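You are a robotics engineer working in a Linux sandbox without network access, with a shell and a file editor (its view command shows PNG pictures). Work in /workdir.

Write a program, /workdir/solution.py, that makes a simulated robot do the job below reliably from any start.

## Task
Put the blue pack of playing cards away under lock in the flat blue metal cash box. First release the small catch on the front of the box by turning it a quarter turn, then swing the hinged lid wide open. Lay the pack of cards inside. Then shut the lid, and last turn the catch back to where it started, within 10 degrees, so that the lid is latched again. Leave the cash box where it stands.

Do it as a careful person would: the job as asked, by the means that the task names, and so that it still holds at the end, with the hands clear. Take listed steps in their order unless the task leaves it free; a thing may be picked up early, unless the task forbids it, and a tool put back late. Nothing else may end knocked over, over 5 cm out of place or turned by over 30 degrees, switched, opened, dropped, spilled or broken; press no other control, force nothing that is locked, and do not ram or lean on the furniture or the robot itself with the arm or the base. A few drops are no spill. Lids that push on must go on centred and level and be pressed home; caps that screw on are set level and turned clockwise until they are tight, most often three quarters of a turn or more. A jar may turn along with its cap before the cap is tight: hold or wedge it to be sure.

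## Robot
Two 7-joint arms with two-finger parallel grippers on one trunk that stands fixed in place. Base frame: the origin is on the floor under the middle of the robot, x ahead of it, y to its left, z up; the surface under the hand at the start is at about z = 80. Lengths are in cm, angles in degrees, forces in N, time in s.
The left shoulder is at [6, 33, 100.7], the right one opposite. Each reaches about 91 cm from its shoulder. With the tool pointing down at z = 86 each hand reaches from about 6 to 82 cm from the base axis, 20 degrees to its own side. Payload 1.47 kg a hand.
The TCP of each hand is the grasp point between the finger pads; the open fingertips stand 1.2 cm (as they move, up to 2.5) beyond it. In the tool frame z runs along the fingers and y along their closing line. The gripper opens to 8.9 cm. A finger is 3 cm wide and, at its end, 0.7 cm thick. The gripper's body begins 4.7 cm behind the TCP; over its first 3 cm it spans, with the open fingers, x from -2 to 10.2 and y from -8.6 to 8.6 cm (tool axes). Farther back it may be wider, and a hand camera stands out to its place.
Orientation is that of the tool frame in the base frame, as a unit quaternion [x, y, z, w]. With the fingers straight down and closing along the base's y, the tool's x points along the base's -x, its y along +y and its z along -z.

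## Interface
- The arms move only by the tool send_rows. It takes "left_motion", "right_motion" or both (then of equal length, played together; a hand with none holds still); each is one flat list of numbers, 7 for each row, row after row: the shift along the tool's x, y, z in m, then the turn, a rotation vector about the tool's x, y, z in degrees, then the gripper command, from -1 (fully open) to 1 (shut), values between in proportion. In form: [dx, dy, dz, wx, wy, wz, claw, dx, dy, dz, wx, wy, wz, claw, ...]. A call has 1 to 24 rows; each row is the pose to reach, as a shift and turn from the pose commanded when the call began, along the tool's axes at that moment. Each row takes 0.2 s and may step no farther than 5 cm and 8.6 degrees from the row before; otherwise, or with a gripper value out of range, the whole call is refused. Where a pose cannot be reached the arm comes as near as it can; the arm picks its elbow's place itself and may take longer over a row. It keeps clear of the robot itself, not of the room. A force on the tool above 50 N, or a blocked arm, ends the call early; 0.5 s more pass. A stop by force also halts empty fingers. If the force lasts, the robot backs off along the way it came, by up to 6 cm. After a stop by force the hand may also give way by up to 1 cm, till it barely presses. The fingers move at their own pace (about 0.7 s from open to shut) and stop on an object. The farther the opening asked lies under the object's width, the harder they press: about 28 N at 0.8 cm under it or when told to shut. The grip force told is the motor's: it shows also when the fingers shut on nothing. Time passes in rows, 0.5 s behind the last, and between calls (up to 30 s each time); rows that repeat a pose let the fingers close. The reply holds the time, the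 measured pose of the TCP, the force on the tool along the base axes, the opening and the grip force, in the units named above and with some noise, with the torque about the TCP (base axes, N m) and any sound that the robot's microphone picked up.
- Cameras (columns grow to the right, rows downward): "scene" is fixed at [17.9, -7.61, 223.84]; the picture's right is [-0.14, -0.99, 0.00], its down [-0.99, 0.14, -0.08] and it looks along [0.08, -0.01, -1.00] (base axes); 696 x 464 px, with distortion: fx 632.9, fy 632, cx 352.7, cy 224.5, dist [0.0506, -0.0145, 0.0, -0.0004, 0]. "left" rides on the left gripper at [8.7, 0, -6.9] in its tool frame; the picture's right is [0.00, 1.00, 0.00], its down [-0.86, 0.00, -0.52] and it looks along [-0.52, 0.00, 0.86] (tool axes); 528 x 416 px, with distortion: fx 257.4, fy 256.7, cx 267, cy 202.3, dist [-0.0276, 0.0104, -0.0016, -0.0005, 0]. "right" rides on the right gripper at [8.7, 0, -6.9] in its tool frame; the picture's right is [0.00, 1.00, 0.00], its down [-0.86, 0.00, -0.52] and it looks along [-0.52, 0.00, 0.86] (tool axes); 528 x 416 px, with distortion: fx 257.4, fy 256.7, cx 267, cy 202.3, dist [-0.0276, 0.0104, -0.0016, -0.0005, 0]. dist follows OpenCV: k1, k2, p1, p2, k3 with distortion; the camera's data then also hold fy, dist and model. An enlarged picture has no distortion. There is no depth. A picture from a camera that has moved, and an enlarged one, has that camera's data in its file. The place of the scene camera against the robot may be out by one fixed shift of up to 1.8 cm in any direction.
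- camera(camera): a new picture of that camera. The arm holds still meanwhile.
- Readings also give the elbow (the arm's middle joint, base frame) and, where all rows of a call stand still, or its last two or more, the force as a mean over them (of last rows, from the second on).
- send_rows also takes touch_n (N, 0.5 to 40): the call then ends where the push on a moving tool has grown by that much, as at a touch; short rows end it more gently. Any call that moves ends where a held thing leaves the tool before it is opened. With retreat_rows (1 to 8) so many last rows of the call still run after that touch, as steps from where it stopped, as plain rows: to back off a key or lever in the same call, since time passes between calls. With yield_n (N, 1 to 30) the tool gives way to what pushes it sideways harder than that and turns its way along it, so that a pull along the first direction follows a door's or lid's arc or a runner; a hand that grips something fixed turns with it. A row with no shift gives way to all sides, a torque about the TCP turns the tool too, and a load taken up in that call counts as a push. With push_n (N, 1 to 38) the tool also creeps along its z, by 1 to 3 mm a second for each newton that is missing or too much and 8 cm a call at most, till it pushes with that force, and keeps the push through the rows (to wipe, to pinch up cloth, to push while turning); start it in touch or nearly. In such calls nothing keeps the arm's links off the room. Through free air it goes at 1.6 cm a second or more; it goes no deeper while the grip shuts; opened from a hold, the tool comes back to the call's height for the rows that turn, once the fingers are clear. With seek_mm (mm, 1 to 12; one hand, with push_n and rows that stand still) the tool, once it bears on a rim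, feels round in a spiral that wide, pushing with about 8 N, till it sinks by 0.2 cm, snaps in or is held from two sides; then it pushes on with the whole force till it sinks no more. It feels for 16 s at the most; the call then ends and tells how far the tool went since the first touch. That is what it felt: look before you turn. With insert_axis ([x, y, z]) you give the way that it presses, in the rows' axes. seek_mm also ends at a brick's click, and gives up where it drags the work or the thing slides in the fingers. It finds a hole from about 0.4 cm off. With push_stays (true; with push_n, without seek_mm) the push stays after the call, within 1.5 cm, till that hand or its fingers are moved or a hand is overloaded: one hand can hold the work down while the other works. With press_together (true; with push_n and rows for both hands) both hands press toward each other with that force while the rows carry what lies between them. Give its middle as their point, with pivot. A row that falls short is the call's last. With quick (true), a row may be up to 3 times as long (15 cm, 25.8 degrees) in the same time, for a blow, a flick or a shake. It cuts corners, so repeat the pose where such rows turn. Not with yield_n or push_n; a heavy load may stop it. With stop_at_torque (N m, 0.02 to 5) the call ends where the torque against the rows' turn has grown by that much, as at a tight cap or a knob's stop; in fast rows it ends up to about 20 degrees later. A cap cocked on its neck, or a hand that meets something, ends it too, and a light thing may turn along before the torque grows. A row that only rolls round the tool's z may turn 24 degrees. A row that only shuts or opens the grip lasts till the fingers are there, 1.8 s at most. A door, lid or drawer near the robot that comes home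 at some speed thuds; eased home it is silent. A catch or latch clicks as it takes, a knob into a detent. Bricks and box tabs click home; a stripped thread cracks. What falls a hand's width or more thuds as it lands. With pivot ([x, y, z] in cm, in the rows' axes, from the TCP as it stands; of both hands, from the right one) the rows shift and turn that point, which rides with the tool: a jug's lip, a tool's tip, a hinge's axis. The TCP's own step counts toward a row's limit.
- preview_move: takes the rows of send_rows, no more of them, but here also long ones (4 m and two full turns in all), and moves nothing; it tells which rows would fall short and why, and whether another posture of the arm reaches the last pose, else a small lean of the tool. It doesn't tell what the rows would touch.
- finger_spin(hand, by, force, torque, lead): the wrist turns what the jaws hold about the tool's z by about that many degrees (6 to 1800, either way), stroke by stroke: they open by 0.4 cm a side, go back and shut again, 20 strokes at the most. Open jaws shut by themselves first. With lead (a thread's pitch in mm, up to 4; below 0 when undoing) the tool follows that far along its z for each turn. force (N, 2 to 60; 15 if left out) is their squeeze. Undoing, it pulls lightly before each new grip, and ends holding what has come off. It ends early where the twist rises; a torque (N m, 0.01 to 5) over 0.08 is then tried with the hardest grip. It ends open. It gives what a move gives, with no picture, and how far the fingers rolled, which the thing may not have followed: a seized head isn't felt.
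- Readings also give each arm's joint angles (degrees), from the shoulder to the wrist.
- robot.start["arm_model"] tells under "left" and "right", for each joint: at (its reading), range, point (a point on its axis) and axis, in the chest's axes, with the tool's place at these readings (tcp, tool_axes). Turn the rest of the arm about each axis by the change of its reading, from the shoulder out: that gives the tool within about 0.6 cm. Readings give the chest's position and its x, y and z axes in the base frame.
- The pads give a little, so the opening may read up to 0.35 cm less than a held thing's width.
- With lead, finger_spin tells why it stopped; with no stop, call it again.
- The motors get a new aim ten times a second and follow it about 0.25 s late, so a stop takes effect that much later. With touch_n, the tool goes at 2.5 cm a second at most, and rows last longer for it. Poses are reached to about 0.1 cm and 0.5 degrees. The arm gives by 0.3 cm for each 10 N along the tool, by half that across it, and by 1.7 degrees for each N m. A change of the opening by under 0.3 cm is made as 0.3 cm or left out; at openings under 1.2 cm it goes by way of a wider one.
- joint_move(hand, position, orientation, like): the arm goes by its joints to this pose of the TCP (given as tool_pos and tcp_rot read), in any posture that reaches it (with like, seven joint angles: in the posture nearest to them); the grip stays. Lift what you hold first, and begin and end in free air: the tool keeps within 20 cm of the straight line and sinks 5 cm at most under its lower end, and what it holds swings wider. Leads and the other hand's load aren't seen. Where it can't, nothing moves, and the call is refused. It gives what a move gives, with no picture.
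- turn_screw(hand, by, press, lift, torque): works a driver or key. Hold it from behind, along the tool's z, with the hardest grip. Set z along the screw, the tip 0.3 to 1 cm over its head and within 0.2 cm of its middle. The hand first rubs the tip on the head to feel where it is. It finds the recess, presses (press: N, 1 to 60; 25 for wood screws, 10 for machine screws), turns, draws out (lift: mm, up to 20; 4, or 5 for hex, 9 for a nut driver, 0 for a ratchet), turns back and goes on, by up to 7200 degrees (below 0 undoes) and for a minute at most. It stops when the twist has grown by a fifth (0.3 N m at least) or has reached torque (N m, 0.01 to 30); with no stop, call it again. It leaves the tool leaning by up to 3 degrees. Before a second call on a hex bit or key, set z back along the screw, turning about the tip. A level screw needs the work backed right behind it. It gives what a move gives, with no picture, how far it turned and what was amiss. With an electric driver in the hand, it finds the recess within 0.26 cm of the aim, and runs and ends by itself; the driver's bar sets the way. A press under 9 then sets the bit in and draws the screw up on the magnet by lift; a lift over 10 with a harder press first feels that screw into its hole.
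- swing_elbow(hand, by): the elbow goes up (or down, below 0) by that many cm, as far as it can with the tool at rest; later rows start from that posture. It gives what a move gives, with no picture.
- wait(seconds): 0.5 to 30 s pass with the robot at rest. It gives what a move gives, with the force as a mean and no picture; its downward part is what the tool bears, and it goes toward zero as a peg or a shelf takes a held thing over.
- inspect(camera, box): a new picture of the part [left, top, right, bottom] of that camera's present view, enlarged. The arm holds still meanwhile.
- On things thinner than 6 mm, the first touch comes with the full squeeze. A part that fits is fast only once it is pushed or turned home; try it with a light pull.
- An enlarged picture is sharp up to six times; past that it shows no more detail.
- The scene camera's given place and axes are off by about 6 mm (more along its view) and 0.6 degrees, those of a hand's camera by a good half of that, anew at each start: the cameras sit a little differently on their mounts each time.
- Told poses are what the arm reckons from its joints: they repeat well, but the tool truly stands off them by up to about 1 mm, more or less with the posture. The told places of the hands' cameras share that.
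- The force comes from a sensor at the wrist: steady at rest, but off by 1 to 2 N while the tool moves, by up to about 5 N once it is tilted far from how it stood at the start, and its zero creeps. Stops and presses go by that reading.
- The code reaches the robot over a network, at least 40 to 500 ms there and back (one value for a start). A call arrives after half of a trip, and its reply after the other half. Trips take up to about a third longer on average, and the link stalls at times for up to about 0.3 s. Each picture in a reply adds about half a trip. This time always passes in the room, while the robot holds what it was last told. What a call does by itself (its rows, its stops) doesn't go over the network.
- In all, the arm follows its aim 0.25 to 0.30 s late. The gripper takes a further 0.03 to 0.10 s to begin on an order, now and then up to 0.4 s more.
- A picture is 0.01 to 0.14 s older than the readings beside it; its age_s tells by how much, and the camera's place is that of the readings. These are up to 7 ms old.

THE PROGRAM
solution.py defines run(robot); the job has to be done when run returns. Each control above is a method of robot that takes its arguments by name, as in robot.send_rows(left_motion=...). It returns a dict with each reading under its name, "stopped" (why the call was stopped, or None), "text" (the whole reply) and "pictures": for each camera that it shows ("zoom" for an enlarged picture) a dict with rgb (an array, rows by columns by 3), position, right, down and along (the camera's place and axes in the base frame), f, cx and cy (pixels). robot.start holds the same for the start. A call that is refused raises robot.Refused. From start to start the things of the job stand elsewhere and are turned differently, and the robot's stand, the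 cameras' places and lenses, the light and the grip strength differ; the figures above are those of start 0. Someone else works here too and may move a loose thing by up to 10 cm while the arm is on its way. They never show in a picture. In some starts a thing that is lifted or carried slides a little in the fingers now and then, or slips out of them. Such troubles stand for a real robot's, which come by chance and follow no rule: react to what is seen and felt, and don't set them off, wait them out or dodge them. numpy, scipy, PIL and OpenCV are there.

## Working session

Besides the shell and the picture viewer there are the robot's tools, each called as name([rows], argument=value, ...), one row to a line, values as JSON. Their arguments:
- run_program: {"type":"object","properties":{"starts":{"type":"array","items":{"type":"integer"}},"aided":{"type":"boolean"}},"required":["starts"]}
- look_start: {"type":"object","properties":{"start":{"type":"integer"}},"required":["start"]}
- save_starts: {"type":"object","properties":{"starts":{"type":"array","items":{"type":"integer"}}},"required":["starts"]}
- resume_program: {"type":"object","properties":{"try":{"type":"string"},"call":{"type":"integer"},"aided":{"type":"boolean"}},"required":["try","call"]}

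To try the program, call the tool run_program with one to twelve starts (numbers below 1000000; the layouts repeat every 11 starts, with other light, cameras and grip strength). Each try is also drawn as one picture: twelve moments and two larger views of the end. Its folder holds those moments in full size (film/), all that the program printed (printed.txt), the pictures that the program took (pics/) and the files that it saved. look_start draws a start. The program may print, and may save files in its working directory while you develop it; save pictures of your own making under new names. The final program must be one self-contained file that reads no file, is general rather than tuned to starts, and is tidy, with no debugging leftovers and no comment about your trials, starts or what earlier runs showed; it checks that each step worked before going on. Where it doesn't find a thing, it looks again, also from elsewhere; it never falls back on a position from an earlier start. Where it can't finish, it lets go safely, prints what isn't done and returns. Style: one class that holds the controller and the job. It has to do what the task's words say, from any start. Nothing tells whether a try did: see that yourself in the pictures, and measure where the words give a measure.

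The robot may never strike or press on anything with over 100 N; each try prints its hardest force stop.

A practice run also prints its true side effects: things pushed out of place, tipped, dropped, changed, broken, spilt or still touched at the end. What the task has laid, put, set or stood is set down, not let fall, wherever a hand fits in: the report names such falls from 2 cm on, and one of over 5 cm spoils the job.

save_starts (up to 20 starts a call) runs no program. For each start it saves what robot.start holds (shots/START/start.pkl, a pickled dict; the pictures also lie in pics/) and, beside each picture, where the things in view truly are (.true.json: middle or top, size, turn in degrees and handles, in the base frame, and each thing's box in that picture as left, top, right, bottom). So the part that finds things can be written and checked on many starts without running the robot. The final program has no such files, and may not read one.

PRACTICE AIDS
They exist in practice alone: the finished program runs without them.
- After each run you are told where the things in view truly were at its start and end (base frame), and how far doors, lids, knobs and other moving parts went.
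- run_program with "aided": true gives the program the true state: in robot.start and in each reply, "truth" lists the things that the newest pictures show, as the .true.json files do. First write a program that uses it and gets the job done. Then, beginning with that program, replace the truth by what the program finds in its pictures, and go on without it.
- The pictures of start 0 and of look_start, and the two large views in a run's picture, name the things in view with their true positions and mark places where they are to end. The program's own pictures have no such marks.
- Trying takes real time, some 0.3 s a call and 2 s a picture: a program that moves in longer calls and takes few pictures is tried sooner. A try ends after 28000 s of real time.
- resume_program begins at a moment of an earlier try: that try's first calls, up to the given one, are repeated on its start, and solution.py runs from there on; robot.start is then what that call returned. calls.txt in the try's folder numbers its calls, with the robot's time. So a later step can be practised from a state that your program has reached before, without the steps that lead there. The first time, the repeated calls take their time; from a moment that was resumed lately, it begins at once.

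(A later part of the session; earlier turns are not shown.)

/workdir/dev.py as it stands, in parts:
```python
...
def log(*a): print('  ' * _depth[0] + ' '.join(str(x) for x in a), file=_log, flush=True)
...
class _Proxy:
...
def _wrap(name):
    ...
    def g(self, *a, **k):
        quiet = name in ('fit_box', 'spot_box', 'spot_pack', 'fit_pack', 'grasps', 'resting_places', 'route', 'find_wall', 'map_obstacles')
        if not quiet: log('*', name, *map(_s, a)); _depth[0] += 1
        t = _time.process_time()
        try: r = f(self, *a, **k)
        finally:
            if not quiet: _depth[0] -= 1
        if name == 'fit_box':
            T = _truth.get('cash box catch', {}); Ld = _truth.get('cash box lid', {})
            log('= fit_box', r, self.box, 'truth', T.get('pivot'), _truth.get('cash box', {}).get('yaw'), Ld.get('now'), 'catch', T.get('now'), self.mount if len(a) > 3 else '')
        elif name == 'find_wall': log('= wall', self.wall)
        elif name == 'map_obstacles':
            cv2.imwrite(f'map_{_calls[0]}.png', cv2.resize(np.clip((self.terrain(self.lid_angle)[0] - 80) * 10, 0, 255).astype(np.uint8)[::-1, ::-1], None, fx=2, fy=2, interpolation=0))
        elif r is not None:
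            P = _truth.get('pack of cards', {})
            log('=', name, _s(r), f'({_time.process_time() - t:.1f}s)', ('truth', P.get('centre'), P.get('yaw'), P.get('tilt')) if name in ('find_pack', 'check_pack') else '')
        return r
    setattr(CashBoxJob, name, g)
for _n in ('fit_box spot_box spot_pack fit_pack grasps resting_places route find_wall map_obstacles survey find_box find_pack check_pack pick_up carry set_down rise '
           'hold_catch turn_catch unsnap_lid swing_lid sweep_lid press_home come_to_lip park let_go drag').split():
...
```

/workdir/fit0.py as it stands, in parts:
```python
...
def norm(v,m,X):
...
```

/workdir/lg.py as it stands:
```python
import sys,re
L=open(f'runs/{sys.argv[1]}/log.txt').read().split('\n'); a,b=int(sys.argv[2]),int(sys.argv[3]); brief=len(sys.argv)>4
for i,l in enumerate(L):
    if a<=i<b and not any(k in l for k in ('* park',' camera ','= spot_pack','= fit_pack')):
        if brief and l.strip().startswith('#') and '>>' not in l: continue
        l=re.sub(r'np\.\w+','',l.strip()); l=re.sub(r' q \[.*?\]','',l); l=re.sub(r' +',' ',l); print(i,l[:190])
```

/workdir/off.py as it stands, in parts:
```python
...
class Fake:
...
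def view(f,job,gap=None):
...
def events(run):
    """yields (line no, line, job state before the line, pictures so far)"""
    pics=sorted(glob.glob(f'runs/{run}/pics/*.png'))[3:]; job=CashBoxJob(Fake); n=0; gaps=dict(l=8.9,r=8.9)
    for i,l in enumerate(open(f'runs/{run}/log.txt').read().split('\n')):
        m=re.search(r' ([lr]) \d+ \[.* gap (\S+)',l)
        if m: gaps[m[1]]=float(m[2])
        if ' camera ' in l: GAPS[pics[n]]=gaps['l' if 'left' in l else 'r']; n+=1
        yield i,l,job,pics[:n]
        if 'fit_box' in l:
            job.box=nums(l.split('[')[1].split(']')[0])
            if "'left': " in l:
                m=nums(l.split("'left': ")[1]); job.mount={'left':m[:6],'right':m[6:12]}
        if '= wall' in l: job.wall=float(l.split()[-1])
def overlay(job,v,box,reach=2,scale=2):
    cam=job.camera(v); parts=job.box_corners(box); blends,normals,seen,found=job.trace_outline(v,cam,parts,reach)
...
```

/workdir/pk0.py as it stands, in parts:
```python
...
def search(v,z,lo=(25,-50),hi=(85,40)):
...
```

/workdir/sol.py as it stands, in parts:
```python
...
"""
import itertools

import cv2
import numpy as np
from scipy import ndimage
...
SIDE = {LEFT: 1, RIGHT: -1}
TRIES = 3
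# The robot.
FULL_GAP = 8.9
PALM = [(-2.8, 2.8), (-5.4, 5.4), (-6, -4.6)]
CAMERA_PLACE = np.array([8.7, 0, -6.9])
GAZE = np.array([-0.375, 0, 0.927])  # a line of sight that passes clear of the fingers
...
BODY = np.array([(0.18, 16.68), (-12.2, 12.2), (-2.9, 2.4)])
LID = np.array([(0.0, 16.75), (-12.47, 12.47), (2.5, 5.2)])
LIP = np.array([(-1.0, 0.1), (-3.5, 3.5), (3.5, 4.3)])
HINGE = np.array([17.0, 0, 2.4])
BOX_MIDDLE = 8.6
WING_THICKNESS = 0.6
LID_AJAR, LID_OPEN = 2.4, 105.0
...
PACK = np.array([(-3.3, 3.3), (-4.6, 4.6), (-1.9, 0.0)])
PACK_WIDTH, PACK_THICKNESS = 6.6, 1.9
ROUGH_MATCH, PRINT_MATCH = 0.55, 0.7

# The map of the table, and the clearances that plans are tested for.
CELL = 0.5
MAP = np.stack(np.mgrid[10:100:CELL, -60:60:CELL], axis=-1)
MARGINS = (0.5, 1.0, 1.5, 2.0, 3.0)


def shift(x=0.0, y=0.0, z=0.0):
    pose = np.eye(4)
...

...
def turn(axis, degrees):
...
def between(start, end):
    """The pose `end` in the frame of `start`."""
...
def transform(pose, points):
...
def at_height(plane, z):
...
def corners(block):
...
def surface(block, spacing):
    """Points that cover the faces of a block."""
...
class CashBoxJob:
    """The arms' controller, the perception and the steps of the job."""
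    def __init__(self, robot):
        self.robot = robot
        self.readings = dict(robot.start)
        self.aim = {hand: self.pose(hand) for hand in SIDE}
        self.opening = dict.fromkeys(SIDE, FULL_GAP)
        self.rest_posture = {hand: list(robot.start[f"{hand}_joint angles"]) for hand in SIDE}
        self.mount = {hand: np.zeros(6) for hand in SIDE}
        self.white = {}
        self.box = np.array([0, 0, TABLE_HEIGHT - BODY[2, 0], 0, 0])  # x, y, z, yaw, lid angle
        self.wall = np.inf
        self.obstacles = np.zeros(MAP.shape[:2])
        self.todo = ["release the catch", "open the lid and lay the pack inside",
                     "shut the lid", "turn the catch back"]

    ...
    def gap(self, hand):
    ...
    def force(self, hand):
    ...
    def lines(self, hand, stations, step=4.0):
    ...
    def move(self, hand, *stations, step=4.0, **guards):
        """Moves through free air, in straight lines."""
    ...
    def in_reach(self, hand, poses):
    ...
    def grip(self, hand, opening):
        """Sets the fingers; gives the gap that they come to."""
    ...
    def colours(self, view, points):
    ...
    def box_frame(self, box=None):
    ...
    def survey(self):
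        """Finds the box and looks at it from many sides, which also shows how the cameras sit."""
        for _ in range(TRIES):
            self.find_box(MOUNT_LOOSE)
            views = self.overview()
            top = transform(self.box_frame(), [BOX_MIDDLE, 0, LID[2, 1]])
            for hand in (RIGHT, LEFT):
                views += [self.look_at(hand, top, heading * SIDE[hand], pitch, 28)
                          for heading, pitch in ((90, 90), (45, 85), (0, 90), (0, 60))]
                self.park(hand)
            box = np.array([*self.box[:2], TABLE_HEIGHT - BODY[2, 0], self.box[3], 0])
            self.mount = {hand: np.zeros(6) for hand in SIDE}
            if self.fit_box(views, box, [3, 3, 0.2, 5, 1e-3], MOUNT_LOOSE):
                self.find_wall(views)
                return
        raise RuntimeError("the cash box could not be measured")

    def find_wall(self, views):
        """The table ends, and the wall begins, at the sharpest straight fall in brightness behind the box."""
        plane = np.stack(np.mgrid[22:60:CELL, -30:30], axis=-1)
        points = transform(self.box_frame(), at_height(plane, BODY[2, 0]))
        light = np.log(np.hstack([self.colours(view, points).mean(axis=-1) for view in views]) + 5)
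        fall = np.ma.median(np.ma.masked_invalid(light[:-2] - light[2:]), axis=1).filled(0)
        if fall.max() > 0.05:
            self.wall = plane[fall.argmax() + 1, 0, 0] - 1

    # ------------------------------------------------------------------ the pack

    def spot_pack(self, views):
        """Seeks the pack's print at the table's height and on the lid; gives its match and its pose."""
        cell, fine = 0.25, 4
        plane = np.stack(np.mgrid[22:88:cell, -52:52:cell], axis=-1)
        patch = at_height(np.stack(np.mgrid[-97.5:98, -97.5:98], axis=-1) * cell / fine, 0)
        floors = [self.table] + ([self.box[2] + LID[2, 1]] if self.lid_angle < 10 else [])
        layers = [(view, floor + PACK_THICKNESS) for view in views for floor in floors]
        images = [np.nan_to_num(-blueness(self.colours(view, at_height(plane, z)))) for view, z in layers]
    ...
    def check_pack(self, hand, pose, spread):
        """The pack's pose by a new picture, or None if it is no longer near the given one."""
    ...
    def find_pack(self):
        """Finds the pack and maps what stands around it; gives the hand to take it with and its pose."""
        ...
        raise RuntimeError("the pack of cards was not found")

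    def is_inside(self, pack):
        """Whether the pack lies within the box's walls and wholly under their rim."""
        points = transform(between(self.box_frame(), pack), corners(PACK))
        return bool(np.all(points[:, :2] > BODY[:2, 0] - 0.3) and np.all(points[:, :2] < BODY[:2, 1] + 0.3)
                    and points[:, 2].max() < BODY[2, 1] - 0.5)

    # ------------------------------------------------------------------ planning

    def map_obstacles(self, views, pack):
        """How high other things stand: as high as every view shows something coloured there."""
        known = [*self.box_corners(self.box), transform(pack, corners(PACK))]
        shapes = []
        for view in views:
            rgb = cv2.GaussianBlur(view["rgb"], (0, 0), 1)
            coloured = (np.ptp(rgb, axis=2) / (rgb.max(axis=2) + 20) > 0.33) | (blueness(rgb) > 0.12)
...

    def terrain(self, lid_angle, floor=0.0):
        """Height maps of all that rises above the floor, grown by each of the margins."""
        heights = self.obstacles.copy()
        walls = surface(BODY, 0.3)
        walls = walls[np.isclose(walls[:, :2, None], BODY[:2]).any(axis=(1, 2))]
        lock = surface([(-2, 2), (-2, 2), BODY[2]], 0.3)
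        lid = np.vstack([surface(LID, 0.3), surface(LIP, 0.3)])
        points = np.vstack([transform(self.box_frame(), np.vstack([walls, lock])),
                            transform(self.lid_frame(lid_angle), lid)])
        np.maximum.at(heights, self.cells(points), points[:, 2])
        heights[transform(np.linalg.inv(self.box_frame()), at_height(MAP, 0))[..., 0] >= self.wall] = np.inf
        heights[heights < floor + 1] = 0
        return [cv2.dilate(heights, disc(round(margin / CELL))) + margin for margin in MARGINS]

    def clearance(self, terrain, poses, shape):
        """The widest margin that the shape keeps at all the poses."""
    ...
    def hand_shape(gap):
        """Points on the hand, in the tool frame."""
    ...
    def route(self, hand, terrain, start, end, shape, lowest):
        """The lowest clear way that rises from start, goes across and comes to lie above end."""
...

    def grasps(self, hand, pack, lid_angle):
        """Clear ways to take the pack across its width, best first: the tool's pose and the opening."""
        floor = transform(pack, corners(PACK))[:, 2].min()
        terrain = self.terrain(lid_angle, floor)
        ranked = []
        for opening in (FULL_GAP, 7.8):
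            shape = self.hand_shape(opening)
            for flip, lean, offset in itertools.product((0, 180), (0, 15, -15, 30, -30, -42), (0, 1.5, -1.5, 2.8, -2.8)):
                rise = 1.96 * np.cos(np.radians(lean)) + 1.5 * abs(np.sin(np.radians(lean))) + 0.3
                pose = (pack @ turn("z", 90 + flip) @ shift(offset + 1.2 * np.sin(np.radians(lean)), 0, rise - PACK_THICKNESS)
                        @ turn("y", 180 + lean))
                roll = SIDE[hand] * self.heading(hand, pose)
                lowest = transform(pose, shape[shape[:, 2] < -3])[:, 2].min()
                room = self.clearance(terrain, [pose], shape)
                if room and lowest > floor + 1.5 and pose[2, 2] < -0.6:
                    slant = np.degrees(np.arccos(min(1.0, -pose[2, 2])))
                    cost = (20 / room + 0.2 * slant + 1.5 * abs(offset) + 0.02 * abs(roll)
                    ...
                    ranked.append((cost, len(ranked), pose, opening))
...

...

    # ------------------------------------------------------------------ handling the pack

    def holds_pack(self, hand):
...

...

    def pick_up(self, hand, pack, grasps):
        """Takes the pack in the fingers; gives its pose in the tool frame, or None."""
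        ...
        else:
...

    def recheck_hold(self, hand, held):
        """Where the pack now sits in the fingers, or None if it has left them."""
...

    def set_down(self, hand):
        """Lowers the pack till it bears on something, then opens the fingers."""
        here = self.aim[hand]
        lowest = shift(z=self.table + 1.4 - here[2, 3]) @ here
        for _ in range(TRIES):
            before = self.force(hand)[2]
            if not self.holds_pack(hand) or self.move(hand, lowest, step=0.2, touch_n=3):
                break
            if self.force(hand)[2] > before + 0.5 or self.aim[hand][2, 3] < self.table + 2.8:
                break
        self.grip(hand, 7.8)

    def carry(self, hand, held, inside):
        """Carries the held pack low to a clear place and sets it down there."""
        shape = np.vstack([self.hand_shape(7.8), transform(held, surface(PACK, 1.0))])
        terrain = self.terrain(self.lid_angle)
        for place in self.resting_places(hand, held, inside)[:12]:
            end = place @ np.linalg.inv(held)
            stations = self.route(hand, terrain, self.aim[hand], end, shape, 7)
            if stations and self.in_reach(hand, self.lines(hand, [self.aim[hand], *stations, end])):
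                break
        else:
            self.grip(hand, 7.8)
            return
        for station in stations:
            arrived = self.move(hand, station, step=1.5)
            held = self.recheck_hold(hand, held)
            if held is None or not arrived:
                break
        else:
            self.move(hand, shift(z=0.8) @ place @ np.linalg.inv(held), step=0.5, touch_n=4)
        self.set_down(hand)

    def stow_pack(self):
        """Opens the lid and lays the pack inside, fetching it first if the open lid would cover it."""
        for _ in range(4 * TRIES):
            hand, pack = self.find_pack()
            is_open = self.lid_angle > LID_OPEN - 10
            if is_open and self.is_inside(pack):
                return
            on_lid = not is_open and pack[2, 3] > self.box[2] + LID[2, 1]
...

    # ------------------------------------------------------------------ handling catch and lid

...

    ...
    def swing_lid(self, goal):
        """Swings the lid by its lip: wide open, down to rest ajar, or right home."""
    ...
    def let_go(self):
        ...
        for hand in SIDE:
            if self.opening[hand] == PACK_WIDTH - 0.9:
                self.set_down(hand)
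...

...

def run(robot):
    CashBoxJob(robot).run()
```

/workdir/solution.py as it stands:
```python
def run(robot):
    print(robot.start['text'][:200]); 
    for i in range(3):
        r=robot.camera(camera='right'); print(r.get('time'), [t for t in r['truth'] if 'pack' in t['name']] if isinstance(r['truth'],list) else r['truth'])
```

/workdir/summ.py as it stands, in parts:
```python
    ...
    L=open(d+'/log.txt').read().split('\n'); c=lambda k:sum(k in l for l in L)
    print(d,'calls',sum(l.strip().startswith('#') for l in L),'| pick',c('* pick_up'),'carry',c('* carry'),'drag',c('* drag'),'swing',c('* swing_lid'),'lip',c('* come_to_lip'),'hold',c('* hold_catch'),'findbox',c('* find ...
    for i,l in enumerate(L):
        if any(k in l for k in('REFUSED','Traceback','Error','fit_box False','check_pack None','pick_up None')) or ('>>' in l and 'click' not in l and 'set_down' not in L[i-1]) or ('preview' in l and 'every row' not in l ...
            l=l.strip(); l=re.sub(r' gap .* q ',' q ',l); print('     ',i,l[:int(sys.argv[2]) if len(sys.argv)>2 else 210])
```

```bash
cd /workdir && cp sol.py sol_v2.py && cat > ed3.py <<'EOF'
s=open('sol.py').read()
def rep(a,b,n=1):
    global s
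    assert s.count(a)==n,(s.count(a),a)
    s=s.replace(a,b)
def cut(a,b,new):
    global s
    i=s.index(a); j=s.index(b,i); s=s[:i]+new+s[j:]
rep('''        self.wall = np.inf
''','''        self.table_top = BODY[:2]  # its x and y ranges in the box frame; the wall stands at its back
''')
rep('''                self.find_wall(views)
''','''                back, left, right = (self.find_edge(views, heading) for heading in (0, 90, -90))
                self.table_top = np.array([(0, BOX_MIDDLE + back), (-right, left)])
''')
cut('    def find_wall(self','    # ------------------------------------------------------------------ the pack\n','''    def find_edge(self, views, heading):
        """How far the table goes from the box's middle: to the sharpest straight fall in brightness."""
        plane = np.stack(np.mgrid[15:60:CELL, -9:20], axis=-1) * [1, -1 if heading > 0 else 1]
        frame = self.box_frame() @ shift(BOX_MIDDLE) @ turn("z", heading)
        points = transform(frame, at_height(plane, BODY[2, 0]))
        light = np.log(np.hstack([self.colours(view, points).mean(axis=-1) for view in views]) + 5)
        fall = np.ma.median(np.ma.masked_invalid(light[:-2] - light[2:]), axis=1).filled(0)
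        return plane[fall.argmax() if fall.max() > 0.05 else -1, 0, 0] - CELL

''')
rep('''[..., 0] >= self.wall] = np.inf''','''[..., 0] >= self.table_top[0, 1]] = np.inf''')
cut('    def is_inside(self','    # ------------------------------------------------------------------ planning','''    def lies_within(self, pack, ranges):
        """Whether all of the pack lies within the given ranges of the box frame."""
        points = transform(between(self.box_frame(), pack), corners(PACK))[:, :len(ranges)]
        return bool(np.all((points > ranges[:, 0]) & (points < ranges[:, 1])))

''')
rep('''HINGE = np.array''','''INSIDE = BODY + [(-0.3, 0.3), (-0.3, 0.3), (-1.0, -0.5)]
HINGE = np.array''')
cut('    def grasps(self','    # ------------------------------------------------------------------ handling the pack','''    def approach(self, hand, terrain, end):
        """A clear way within reach for the empty hand to come above the end pose and down to it, or None."""
        stations = self.route(hand, terrain, self.aim[hand], end, self.hand_shape(FULL_GAP), 16)
        if stations and self.in_reach(hand, self.lines(hand, [self.aim[hand], *stations, end])):
            return stations
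        return None

    def strain(self, hand, pose):
        """A cost for how far the hand leans and how near its wrist comes to the end of its roll."""
        roll = SIDE[hand] * self.heading(hand, pose)
        slant = np.degrees(np.arccos(min(1.0, -pose[2, 2])))
        return 0.25 * slant + 0.02 * abs(roll) + 0.3 * max(0, -25 - roll, roll - 270)

    def grasps(self, hand, pack, terrain):
        """Clear ways to take the pack across its width, best first: cost, the tool's pose and the opening."""
        floor = transform(pack, corners(PACK))[:, 2].min()
        ranked = []
        for opening in (FULL_GAP, LOOSE_GAP):
            shape = self.hand_shape(opening)
            for flip, lean, offset in itertools.product((0, 180), (0, 15, -15, 30, -30, -42), (0, 1.3, -1.3, 2.5, -2.5)):
                sine, cosine = np.sin(np.radians(lean)), np.cos(np.radians(lean))
                rise = 1.96 * cosine + 1.5 * abs(sine) + 0.3 - PACK_THICKNESS
                pose = pack @ turn("z", 90 + flip) @ shift(offset + 1.2 * sine, 0, rise) @ turn("y", 180 + lean)
                lowest = transform(pose, shape[shape[:, 2] < -3])[:, 2].min()
                room = self.clearance(terrain, [pose], shape)
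                if room and lowest > floor + 1.5 and pose[2, 2] < -0.6:
                    cost = 10 / room + self.strain(hand, pose) + 1.5 * abs(offset) + (opening < FULL_GAP)
                    ranked.append((cost, pose, opening))
        return sorted(ranked, key=itemgetter(0))

    def resting_places(self, hand, grasp, held, shape, terrains, inside):
        """Clear places for the held pack, best first, in the box or on the table beside it."""
        spots = [(BOX_MIDDLE, 0), (BOX_MIDDLE, 3)] if inside else [(BOX_MIDDLE, 21), (BOX_MIDDLE, 23), (12, 23)]
        height = BODY[2, 0] + PACK_THICKNESS + BOX_FLOOR * inside
        ranked = []
        for (x, y), yaw in itertools.product(spots, range(0, 360, 15)):
            place = self.box_frame() @ shift(x, y * SIDE[hand], height) @ turn("z", yaw)
            pose = place @ np.linalg.inv(held)
            room = min(self.clearance(terrain, [pose], shape) for terrain in terrains)
            if room and self.lies_within(place, self.table_top):
                change = abs(self.heading(hand, pose) - self.heading(hand, grasp))
                ranked.append((20 / room + self.strain(hand, pose) + 0.02 * change + 0.1 * y, place))
        return [place for _, place in sorted(ranked, key=itemgetter(0))]

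    def plan_carry(self, hand, pack, inside):
        """How to bring the pack into the open box, or aside to where the lid won't cover it; or None."""
        lid_angle = LID_OPEN if inside else self.lid_angle
        terrain = self.terrain(lid_angle)
        terrains = [terrain] if inside else [terrain, self.terrain(LID_OPEN)]
        for _, grasp, opening in self.grasps(hand, pack, self.terrain(lid_angle, pack))[:24]:
            held = between(grasp, pack)
            shape = np.vstack([self.hand_shape(LOOSE_GAP), transform(held, surface(PACK, 1.0))])
            places = self.resting_places(hand, grasp, held, shape, terrains, inside)
            way_in = places and self.approach(hand, terrain, grasp)
            for place in places[:4] if way_in else []:
                end = place @ np.linalg.inv(held)
                way_out = self.route(hand, terrain, grasp, end, shape, 3)
                if way_out and self.in_reach(hand, self.lines(hand, [self.aim[hand], *way_in, grasp, *way_out, end])):
                    return Carry(way_in, opening, held, way_out, place)
        return None

    def plan_drag(self, hand, pack):
        """How to slide the pack to where the fingers fit round it: way, first and last pose; or None."""
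        terrain = self.terrain(self.lid_angle, pack)
        face, shape = surface(PACK, 0.5)[:, :2], self.hand_shape(0)
        face = at_height(np.unique(face, axis=0), 0)
        slides = []
        for length, heading in itertools.product((3, 5, 8), range(0, 360, 30)):
            slide = length * turn("z", heading)[:3, 0]
            way = [shift(*part * slide) @ pack for part in np.linspace(1.5 / length, 1, 4)]
            if self.lies_within(way[-1], self.table_top) and self.clearance(terrain, way, face):
                slides += [(cost + 0.5 * length + 0.2 * slide[0], slide) for cost, _, _ in self.grasps(hand, way[-1], terrain)[:1]]
        for _, slide in sorted(slides, key=itemgetter(0))[:4]:
            ranked = []
            for yaw, lean in itertools.product(range(0, 360, 30), (0, 20, -20)):
                first = (shift(*pack[:3, 3]) @ turn("z", yaw) @ turn("y", 180 + lean)
                         @ shift(1.5 * np.sign(lean), 0, -SHUT_TIP))
                room = self.clearance(terrain, [shift(*part * slide) @ first for part in np.linspace(0, 1, 6)], shape)
                if room:
                    ranked.append((10 / room + self.strain(hand, first), first))
            for _, first in sorted(ranked, key=itemgetter(0))[:6]:
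                way_in = self.approach(hand, terrain, first)
                if way_in:
                    return way_in, first, shift(*slide) @ first
        return None

''')
rep('''    def terrain(self, lid_angle, floor=0.0):
        """Height maps of all that rises above the floor, grown by each of the margins."""''',
'''    def terrain(self, lid_angle, pack=None):
        """Height maps, grown by each of the margins; given the pack, without what it lies on."""''')
rep('''        heights[heights < floor + 1] = 0
''','''        if pack is not None:
            heights[heights < transform(pack, corners(PACK))[:, 2].min() + 1] = 0
''')
cut('    def pick_up(self','    def recheck_hold','''    def pick_up(self, hand, pack, plan):
        """Takes the pack in the fingers, looking on the way down whether it still lies there."""
        if not self.move(hand, *plan.way_in):
            return False
        self.grip(hand, plan.opening)
        grasp = pack @ np.linalg.inv(plan.held)
        for height in (7, 3):
            arrived = self.move(hand, shift(z=height) @ grasp, step=0.5, touch_n=4)
            seen = self.check_pack(hand, pack, [1, 1, 0.05, 0.5, 0.5, 5]) if arrived else None
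            if seen is None or np.linalg.norm(seen[:3, 3] - pack[:3, 3]) > 1:
                return False
            grasp = seen @ np.linalg.inv(plan.held)
        if self.move(hand, grasp, step=0.4, touch_n=4):
            self.grip(hand, HOLD_GAP)
            if self.holds_pack(hand):
                return True
        self.grip(hand, plan.opening)
        return False

''')
cut('    def set_down(self','    # ------------------------------------------------------------------ handling catch','''    def set_down(self, hand):
        """Lowers the pack till it bears on something and lets go; tells whether it was held till then."""
        here = self.aim[hand]
        lowest = shift(z=self.table + 1.4 - here[2, 3]) @ here
        for _ in range(TRIES):
            before = self.force(hand)[2]
            if not self.holds_pack(hand) or self.move(hand, lowest, step=0.2, touch_n=3):
                break
            if self.force(hand)[2] > before + 0.5 or self.aim[hand][2, 3] < self.table + 2.8:
                break
        was_held = self.holds_pack(hand)
        self.grip(hand, LOOSE_GAP)
        return was_held

    def carry(self, hand, plan):
        """Carries the held pack low to its place; tells whether it was set down rather than lost."""
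        held = plan.held
        for station in plan.way_out:
            arrived = self.move(hand, station, step=1.5)
            held = self.recheck_hold(hand, held)
            if held is None or not arrived:
                break
        else:
            self.move(hand, shift(z=0.8) @ plan.place @ np.linalg.inv(held), step=0.5, touch_n=4)
        return self.set_down(hand)

    def drag(self, hand, way_in, first, last):
        """Slides the pack along under the tips of the shut fingers."""
        self.move(hand, *way_in)
        self.grip(hand, 0)
        near = self.move(hand, shift(z=1.5) @ first, step=0.5, touch_n=4)
        if near and not self.move(hand, shift(z=-0.7) @ first, step=0.2, touch_n=2.5):
            self.move(hand, last @ np.linalg.inv(first) @ self.aim[hand], step=0.35, push_n=5)

    def stow_pack(self):
        """Opens the lid and lays the pack inside, first moving it to where it can be taken if need be."""
        laid = False
        for _ in range(5 * TRIES):
            hand, pack = self.find_pack()
            is_open = self.lid_angle > LID_OPEN - 10
            inside = is_open and self.lies_within(pack, INSIDE)
            if inside and laid:
                return
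            on_lid = not is_open and pack[2, 3] > self.box[2] + LID[2, 1]
            plan = None if on_lid else self.plan_carry(hand, pack, inside=True)
            if plan and not is_open:
                self.swing_lid(LID_OPEN)
                continue
            if not plan and not inside:
                plan = self.plan_carry(hand, pack, inside=False)
            if plan:
                laid = self.pick_up(hand, pack, plan) and self.carry(hand, plan)
            elif slide := self.plan_drag(hand, pack):
                self.drag(hand, *slide)
            elif inside:
                return
            elif is_open:
                self.swing_lid(LID_AJAR)
                continue
            self.rise(hand)
        raise RuntimeError("the pack could not be laid in the box")

''')
rep('self.opening[hand] == PACK_WIDTH - 0.9','self.opening[hand] == HOLD_GAP')
rep('''PACK_WIDTH, PACK_THICKNESS = 6.6, 1.9
''','''PACK_WIDTH, PACK_THICKNESS = 6.6, 1.9
HOLD_GAP, LOOSE_GAP = PACK_WIDTH - 0.9, PACK_WIDTH + 1.2
''')
rep('''FULL_GAP = 8.9
''','''FULL_GAP = 8.9
SHUT_TIP = 2.45  # how far the shut fingers stand beyond the TCP
''')
rep('BOX_MIDDLE = 8.6\n','BOX_MIDDLE, BOX_FLOOR = 8.6, 0.3\n')
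rep('import itertools\n','import itertools\nfrom collections import namedtuple\nfrom operator import itemgetter\n')
rep('''MARGINS = (0.5, 1.0, 1.5, 2.0, 3.0)
''','''MARGINS = (0.5, 1.0, 1.5, 2.0, 3.0)

Carry = namedtuple("Carry", "way_in opening held way_out place")
''')
rep('''        face, shape = surface(PACK, 0.5)[:, :2], self.hand_shape(0)
        face = at_height(np.unique(face, axis=0), 0)
''','''        face, shape = surface([*PACK[:2], (0, 0)], 0.5), self.hand_shape(0)
''')
open('sol.py','w').write(s)

s=open('dev.py').read()
rep("'route', 'find_wall', 'map_obstacles')","'route', 'find_edge', 'map_obstacles')")
rep("elif name == 'find_wall': log('= wall', self.wall)","elif name == 'find_edge': log('= edge', r)\n        elif name in ('grasps', 'resting_places', 'route', 'spot_box'): pass")
rep("route find_wall map_obstacles survey","route find_edge map_obstacles plan_carry plan_drag survey")
rep('''def run(robot):
    try: CashBoxJob(_Proxy(robot)).run()
''','''def run(robot):
    try:
        job = CashBoxJob(_Proxy(robot))
        if 'resume' in globals(): resume(job)
        else: job.run()
''')
open('dev.py','w').write(s)
s=open('off.py').read()
rep("        if '= wall' in l: job.wall=float(l.split()[-1])\n","""        if '= wall' in l: job.table_top=np.array([(0,float(l.split()[-1])),(-29,40)])
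        if '= edge' in l:
            edges.append(float(l.split()[-1]))
            if len(edges)==3: job.table_top=np.array([(0,8.6+edges[0]),(-edges[2],edges[1])])
""")
rep("n=0; gaps=","n=0; edges=[]; gaps=")
open('off.py','w').write(s)
s=open('summ.py').read()
rep("if '= wall' in l","if '= edge' in l"); rep("'pick_up None')","'pick_up False','carry False')"); rep(" or ('preview' in l and 'every row' not in l)",""); rep("'click' not in l and","'click' not in l and 'force on the tool' not in l and")
rep("'drag',c('* drag')","'drag',c('* drag'),'prev',c('preview'),'touch',c('force on the tool')")
open('summ.py','w').write(s)
EOF
python ed3.py && cat > t4.py <<'EOF'
from off import *
for s in [1,11,13,14,15,16,17,18,19,20,21]:
  for i,l,job,pics in events(f'015_start{s}'):
    if '= wall' in l: break
  vs=[view(p,job) for p in pics[-10:]]
  print(s,[job.find_edge(vs,h) for h in (0,90,-90)])
EOF
python t4.py
cat > mkres.py <<'EOF'
"""mkres.py RUN CALL 'body' : dev solution that resumes with the job's state from the log"""
from off import *
run,call,body=sys.argv[1],int(sys.argv[2]),sys.argv[3]
for i,l,job,pics in events(run):
    if re.search(rf'#{call} ',l): break
view(sorted(glob.glob(f'runs/{run}/pics/*_left.png'))[1],job); view(sorted(glob.glob(f'runs/{run}/pics/*_right.png'))[1],job)
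L=lambda a:np.round(np.array(a,float),3).tolist()
src=f'''
def resume(job):
    job.box=np.array({L(job.box)}); job.table_top=np.array({L(job.table_top)})
    job.mount=dict(left=np.array({L(job.mount['left'])}),right=np.array({L(job.mount['right'])}))
    job.white=dict(left=np.array({L(job.white['left'])},np.float32),right=np.array({L(job.white['right'])},np.float32))
    job.rest_posture={ {h:L(Fake.start[h+'_joint angles']) for h in SIDE} }
    job.opening={{h: job.gap(h) for h in SIDE}}
'''+''.join('    '+x+'\n' for x in body.split('\n'))
open('solution.py','w').write(open('sol.py').read()+open('dev.py').read()+src)
EOF
python mkres.py 015_start17 110 'job.set_down(RIGHT); job.rise(RIGHT); job.stow_pack()' && tail -8 solution.py
```

```text
1 [np.float64(33.0), np.float64(41.5), np.float64(37.0)]
11 [np.float64(33.0), np.float64(42.5), np.float64(36.0)]
13 [np.float64(33.0), np.float64(50.5), np.float64(28.0)]
14 [np.float64(33.0), np.float64(43.0), np.float64(35.0)]
15 [np.float64(32.0), np.float64(49.0), np.float64(29.5)]
16 [np.float64(32.5), np.float64(48.0), np.float64(29.5)]
17 [np.float64(32.5), np.float64(50.5), np.float64(28.0)]
18 [np.float64(32.5), np.float64(47.5), np.float64(30.5)]
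19 [np.float64(32.5), np.float64(48.5), np.float64(29.5)]
20 [np.float64(32.5), np.float64(47.0), np.float64(31.0)]
21 [np.float64(32.5), np.float64(46.5), np.float64(32.0)]

def resume(job):
    job.box=np.array([41.57, -6.35, 82.9, 0.12, 104.8]); job.table_top=np.array([[0.0, 41.0], [-29.0, 40.0]])
    job.mount=dict(left=np.array([0.16, -0.51, 0.51, 0.0, -0.13, -0.05]),right=np.array([-0.08, -0.02, -0.13, -0.18, 0.38, 0.01]))
    job.white=dict(left=np.array([195.0, 193.0, 179.0],np.float32),right=np.array([171.0, 165.0, 150.0],np.float32))
    job.rest_posture={'left': [73.8, -22.9, -29.8, 89.4, -11.9, 110.4, -138.2], 'right': [51.1, -12.1, -13.7, 86.3, -3.1, 105.6, -143.2]}
    job.opening={h: job.gap(h) for h in SIDE}
    job.set_down(RIGHT); job.rise(RIGHT); job.stow_pack()
```

resume_program(try="015_start17", call=110, aided=true)

```text
start 17: the program ran to its end; ended at 282 s after 66 calls; force stops 0; side effects: none; picture: runs/017_start17/film.png
truly, at the start (base frame, cm): cash box catch middle [41.5, -6.0, 83.3], turned to 0.0 degrees (shut 0.0, open 90.0); cash box lid middle [49.6, -6.2, 87.5], turned to -0.0 degrees (shut 0.0, open 105.0); pack of cards middle [49.9, -27.5, 80.9], turned -137.0 degrees; cash box middle [50.3, -6.2, 82.6], turned -90.0 degrees
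truly, at the end (base frame, cm): cash box catch middle [41.4, -5.9, 82.8], turned to 90.0 degrees (shut 0.0, open 90.0); cash box lid middle [62.9, -6.2, 93.4], turned to 105.0 degrees (shut 0.0, open 105.0); pack of cards middle [50.0, -6.3, 81.3], turned -90.0 degrees; cash box top [49.9, -6.2, 80.4], turned -90.0 degrees; cash box middle [50.2, -6.2, 82.6], turned -90.0 degrees; ball of jute twine middle [57.0, 37.0, 83.7], turned 90.0 degrees; box lid middle [74.0, -25.0, 89.7], turned 90.0 degrees; gift box middle [74.0, -25.0, 84.8], turned 90.0 degrees
truly, parts that move: cash box catch turns from 0 (shut) to 90 (open) degrees: 0 at the start, 0 to 90 on the way, 90 at the end; cash box lid turns from 0 (shut) to 105 (open) degrees: -0 at the start, -0 to 105 on the way, 105 at the end; right stock cupboard door turns from 0 (shut) to 108 (open) degrees: 0 at the start, 0 to 0 on the way, 0 at the end
```

```bash
cd /workdir
python lg.py 017_start17 28 75 | cut -c1-200
```

```text
28 = find_pack [right,<[ 48.23 -22.93 81.86] yaw -89.0 tilt 0.0>] (4.7s) ('truth', [48.2, -22.8, 80.9], -89.0, 0)
29 * plan_carry right <[ 48.23 -22.93 81.86] yaw -89.0 tilt 0.0>
30 * plan_carry right <[ 48.23 -22.93 81.86] yaw -89.0 tilt 0.0>
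31 * plan_drag right <[ 48.23 -22.93 81.86] yaw -89.0 tilt 0.0>
32 #16 preview every row is in reach
33 = plan_drag [[<[ 41.74 -22.99 97.35] yaw -179.9 tilt 1.9>,<[ 48.23 -22.93 97.3 ] yaw 180.0 tilt 0.0>],<[ 48.23 -22.93 84.31] yaw 180.0 tilt 0.0>,<[ 48.23 -30.93 84.31] yaw 180.0 tilt 0.0>] (
34 * drag right [<[ 41.74 -22.99 97.35] yaw -179.9 tilt 1.9>,<[ 48.23 -22.93 97.3 ] yaw 180.0 tilt 0.0>] <[ 48.23 -22.93 84.31] yaw 180.0 tilt 0.0> <[ 48.23 -30.93 84.31] yaw 180.0 tilt 0.0>
35 #17 send_ r 5 [48.24, -22.87, 97.31] F [-0.2, 0.0, 0.3] gap 8.84
36 #18 send_ r 2 [48.22, -22.88, 97.31] F [0.2, -0.3, 0.2] gap 0.0
37 #19 send_ r 23 [48.23, -22.96, 85.78] F [0.4, -0.4, 0.3] gap 0.0
38 #20 send_ r 11 [48.23, -22.92, 84.28] F [-0.2, -0.8, 0.8] gap 0.0 >>["stopped in row 10 (right hand): the force on the tool changed by as much as was asked; the commanded pose now lies on th
39 #21 send_ r 23 [48.28, -30.83, 84.26] F [-0.3, 2.4, 5.7] gap 0.0
40 * rise right
41 #22 send_ r 3 [48.2, -31.0, 95.83] F [0.2, -0.5, -0.2] gap 0.0
42 #23 send_ r 6 [45.55, -30.71, 109.94] F [0.2, -0.9, 0.0] gap 0.0
43 #24 send_ r 2 [45.56, -30.7, 109.95] F [0.7, -0.8, 0.0] gap 8.88
44 * find_pack
47 #25 send_ r 3 [36.11, -28.11, 116.1] F [0.5, -1.3, 0.1] gap 8.88
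48 #26 joint r 0 [36.04, -28.05, 115.95] F [0.2, -0.6, 0.0] gap 8.88
49 #27 send_ r 2 [36.05, -28.03, 115.98] F [0.4, -0.7, 0.0] gap 8.88
54 #30 send_ r 5 [29.85, -40.67, 109.21] F [0.5, -0.5, 0.3] gap 8.88
56 #32 send_ r 7 [29.81, -18.72, 109.25] F [0.6, -0.9, 0.3] gap 8.88
58 #34 send_ r 5 [42.23, -28.88, 108.02] F [0.7, -0.7, 0.2] gap 8.88
65 = find_pack [right,<[ 48.79 -28.84 81.83] yaw -106.3 tilt 0.0>] (4.8s) ('truth', [48.8, -28.7, 80.9], -106.0, 0)
66 * plan_carry right <[ 48.79 -28.84 81.83] yaw -106.3 tilt 0.0>
67 #36 preview every row is in reach
68 #37 preview every row is in reach
69 = plan_carry [[<[ 42.23 -28.88 97.38] yaw -179.9 tilt 1.9>,<[ 48.79 -28.84 97.3 ] yaw 163.7 tilt 0.0>],7.80,<[0. 0. 0.36] yaw -90.0 tilt 0.0>,[<[ 48.79 -28.84 89.26] yaw 163.7 tilt 0.0>,<[50
70 * pick_up right <[ 48.79 -28.84 81.83] yaw -106.3 tilt 0.0> [[<[ 42.23 -28.88 97.38] yaw -179.9 tilt 1.9>,<[ 48.79 -28.84 97.3 ] yaw 163.7 tilt 0.0>],7.80,<[0. 0. 0.36] yaw -90.0 tilt 0.0>,[
71 #38 send_ r 6 [48.83, -28.83, 97.32] F [0.4, -0.8, 0.3] gap 8.88
72 #39 send_ r 2 [48.81, -28.83, 97.31] F [0.0, -0.9, 0.1] gap 7.75
73 #40 send_ r 17 [48.7, -28.84, 89.21] F [0.7, -0.9, 0.0] gap 7.75
74 * check_pack right <[ 48.79 -28.84 81.83] yaw -106.3 tilt 0.0> [1,1,0.05,0.50,0.50,5]
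```

```bash
cd /workdir && cat sol.py dev.py > solution.py
```

```text
(no output)
```

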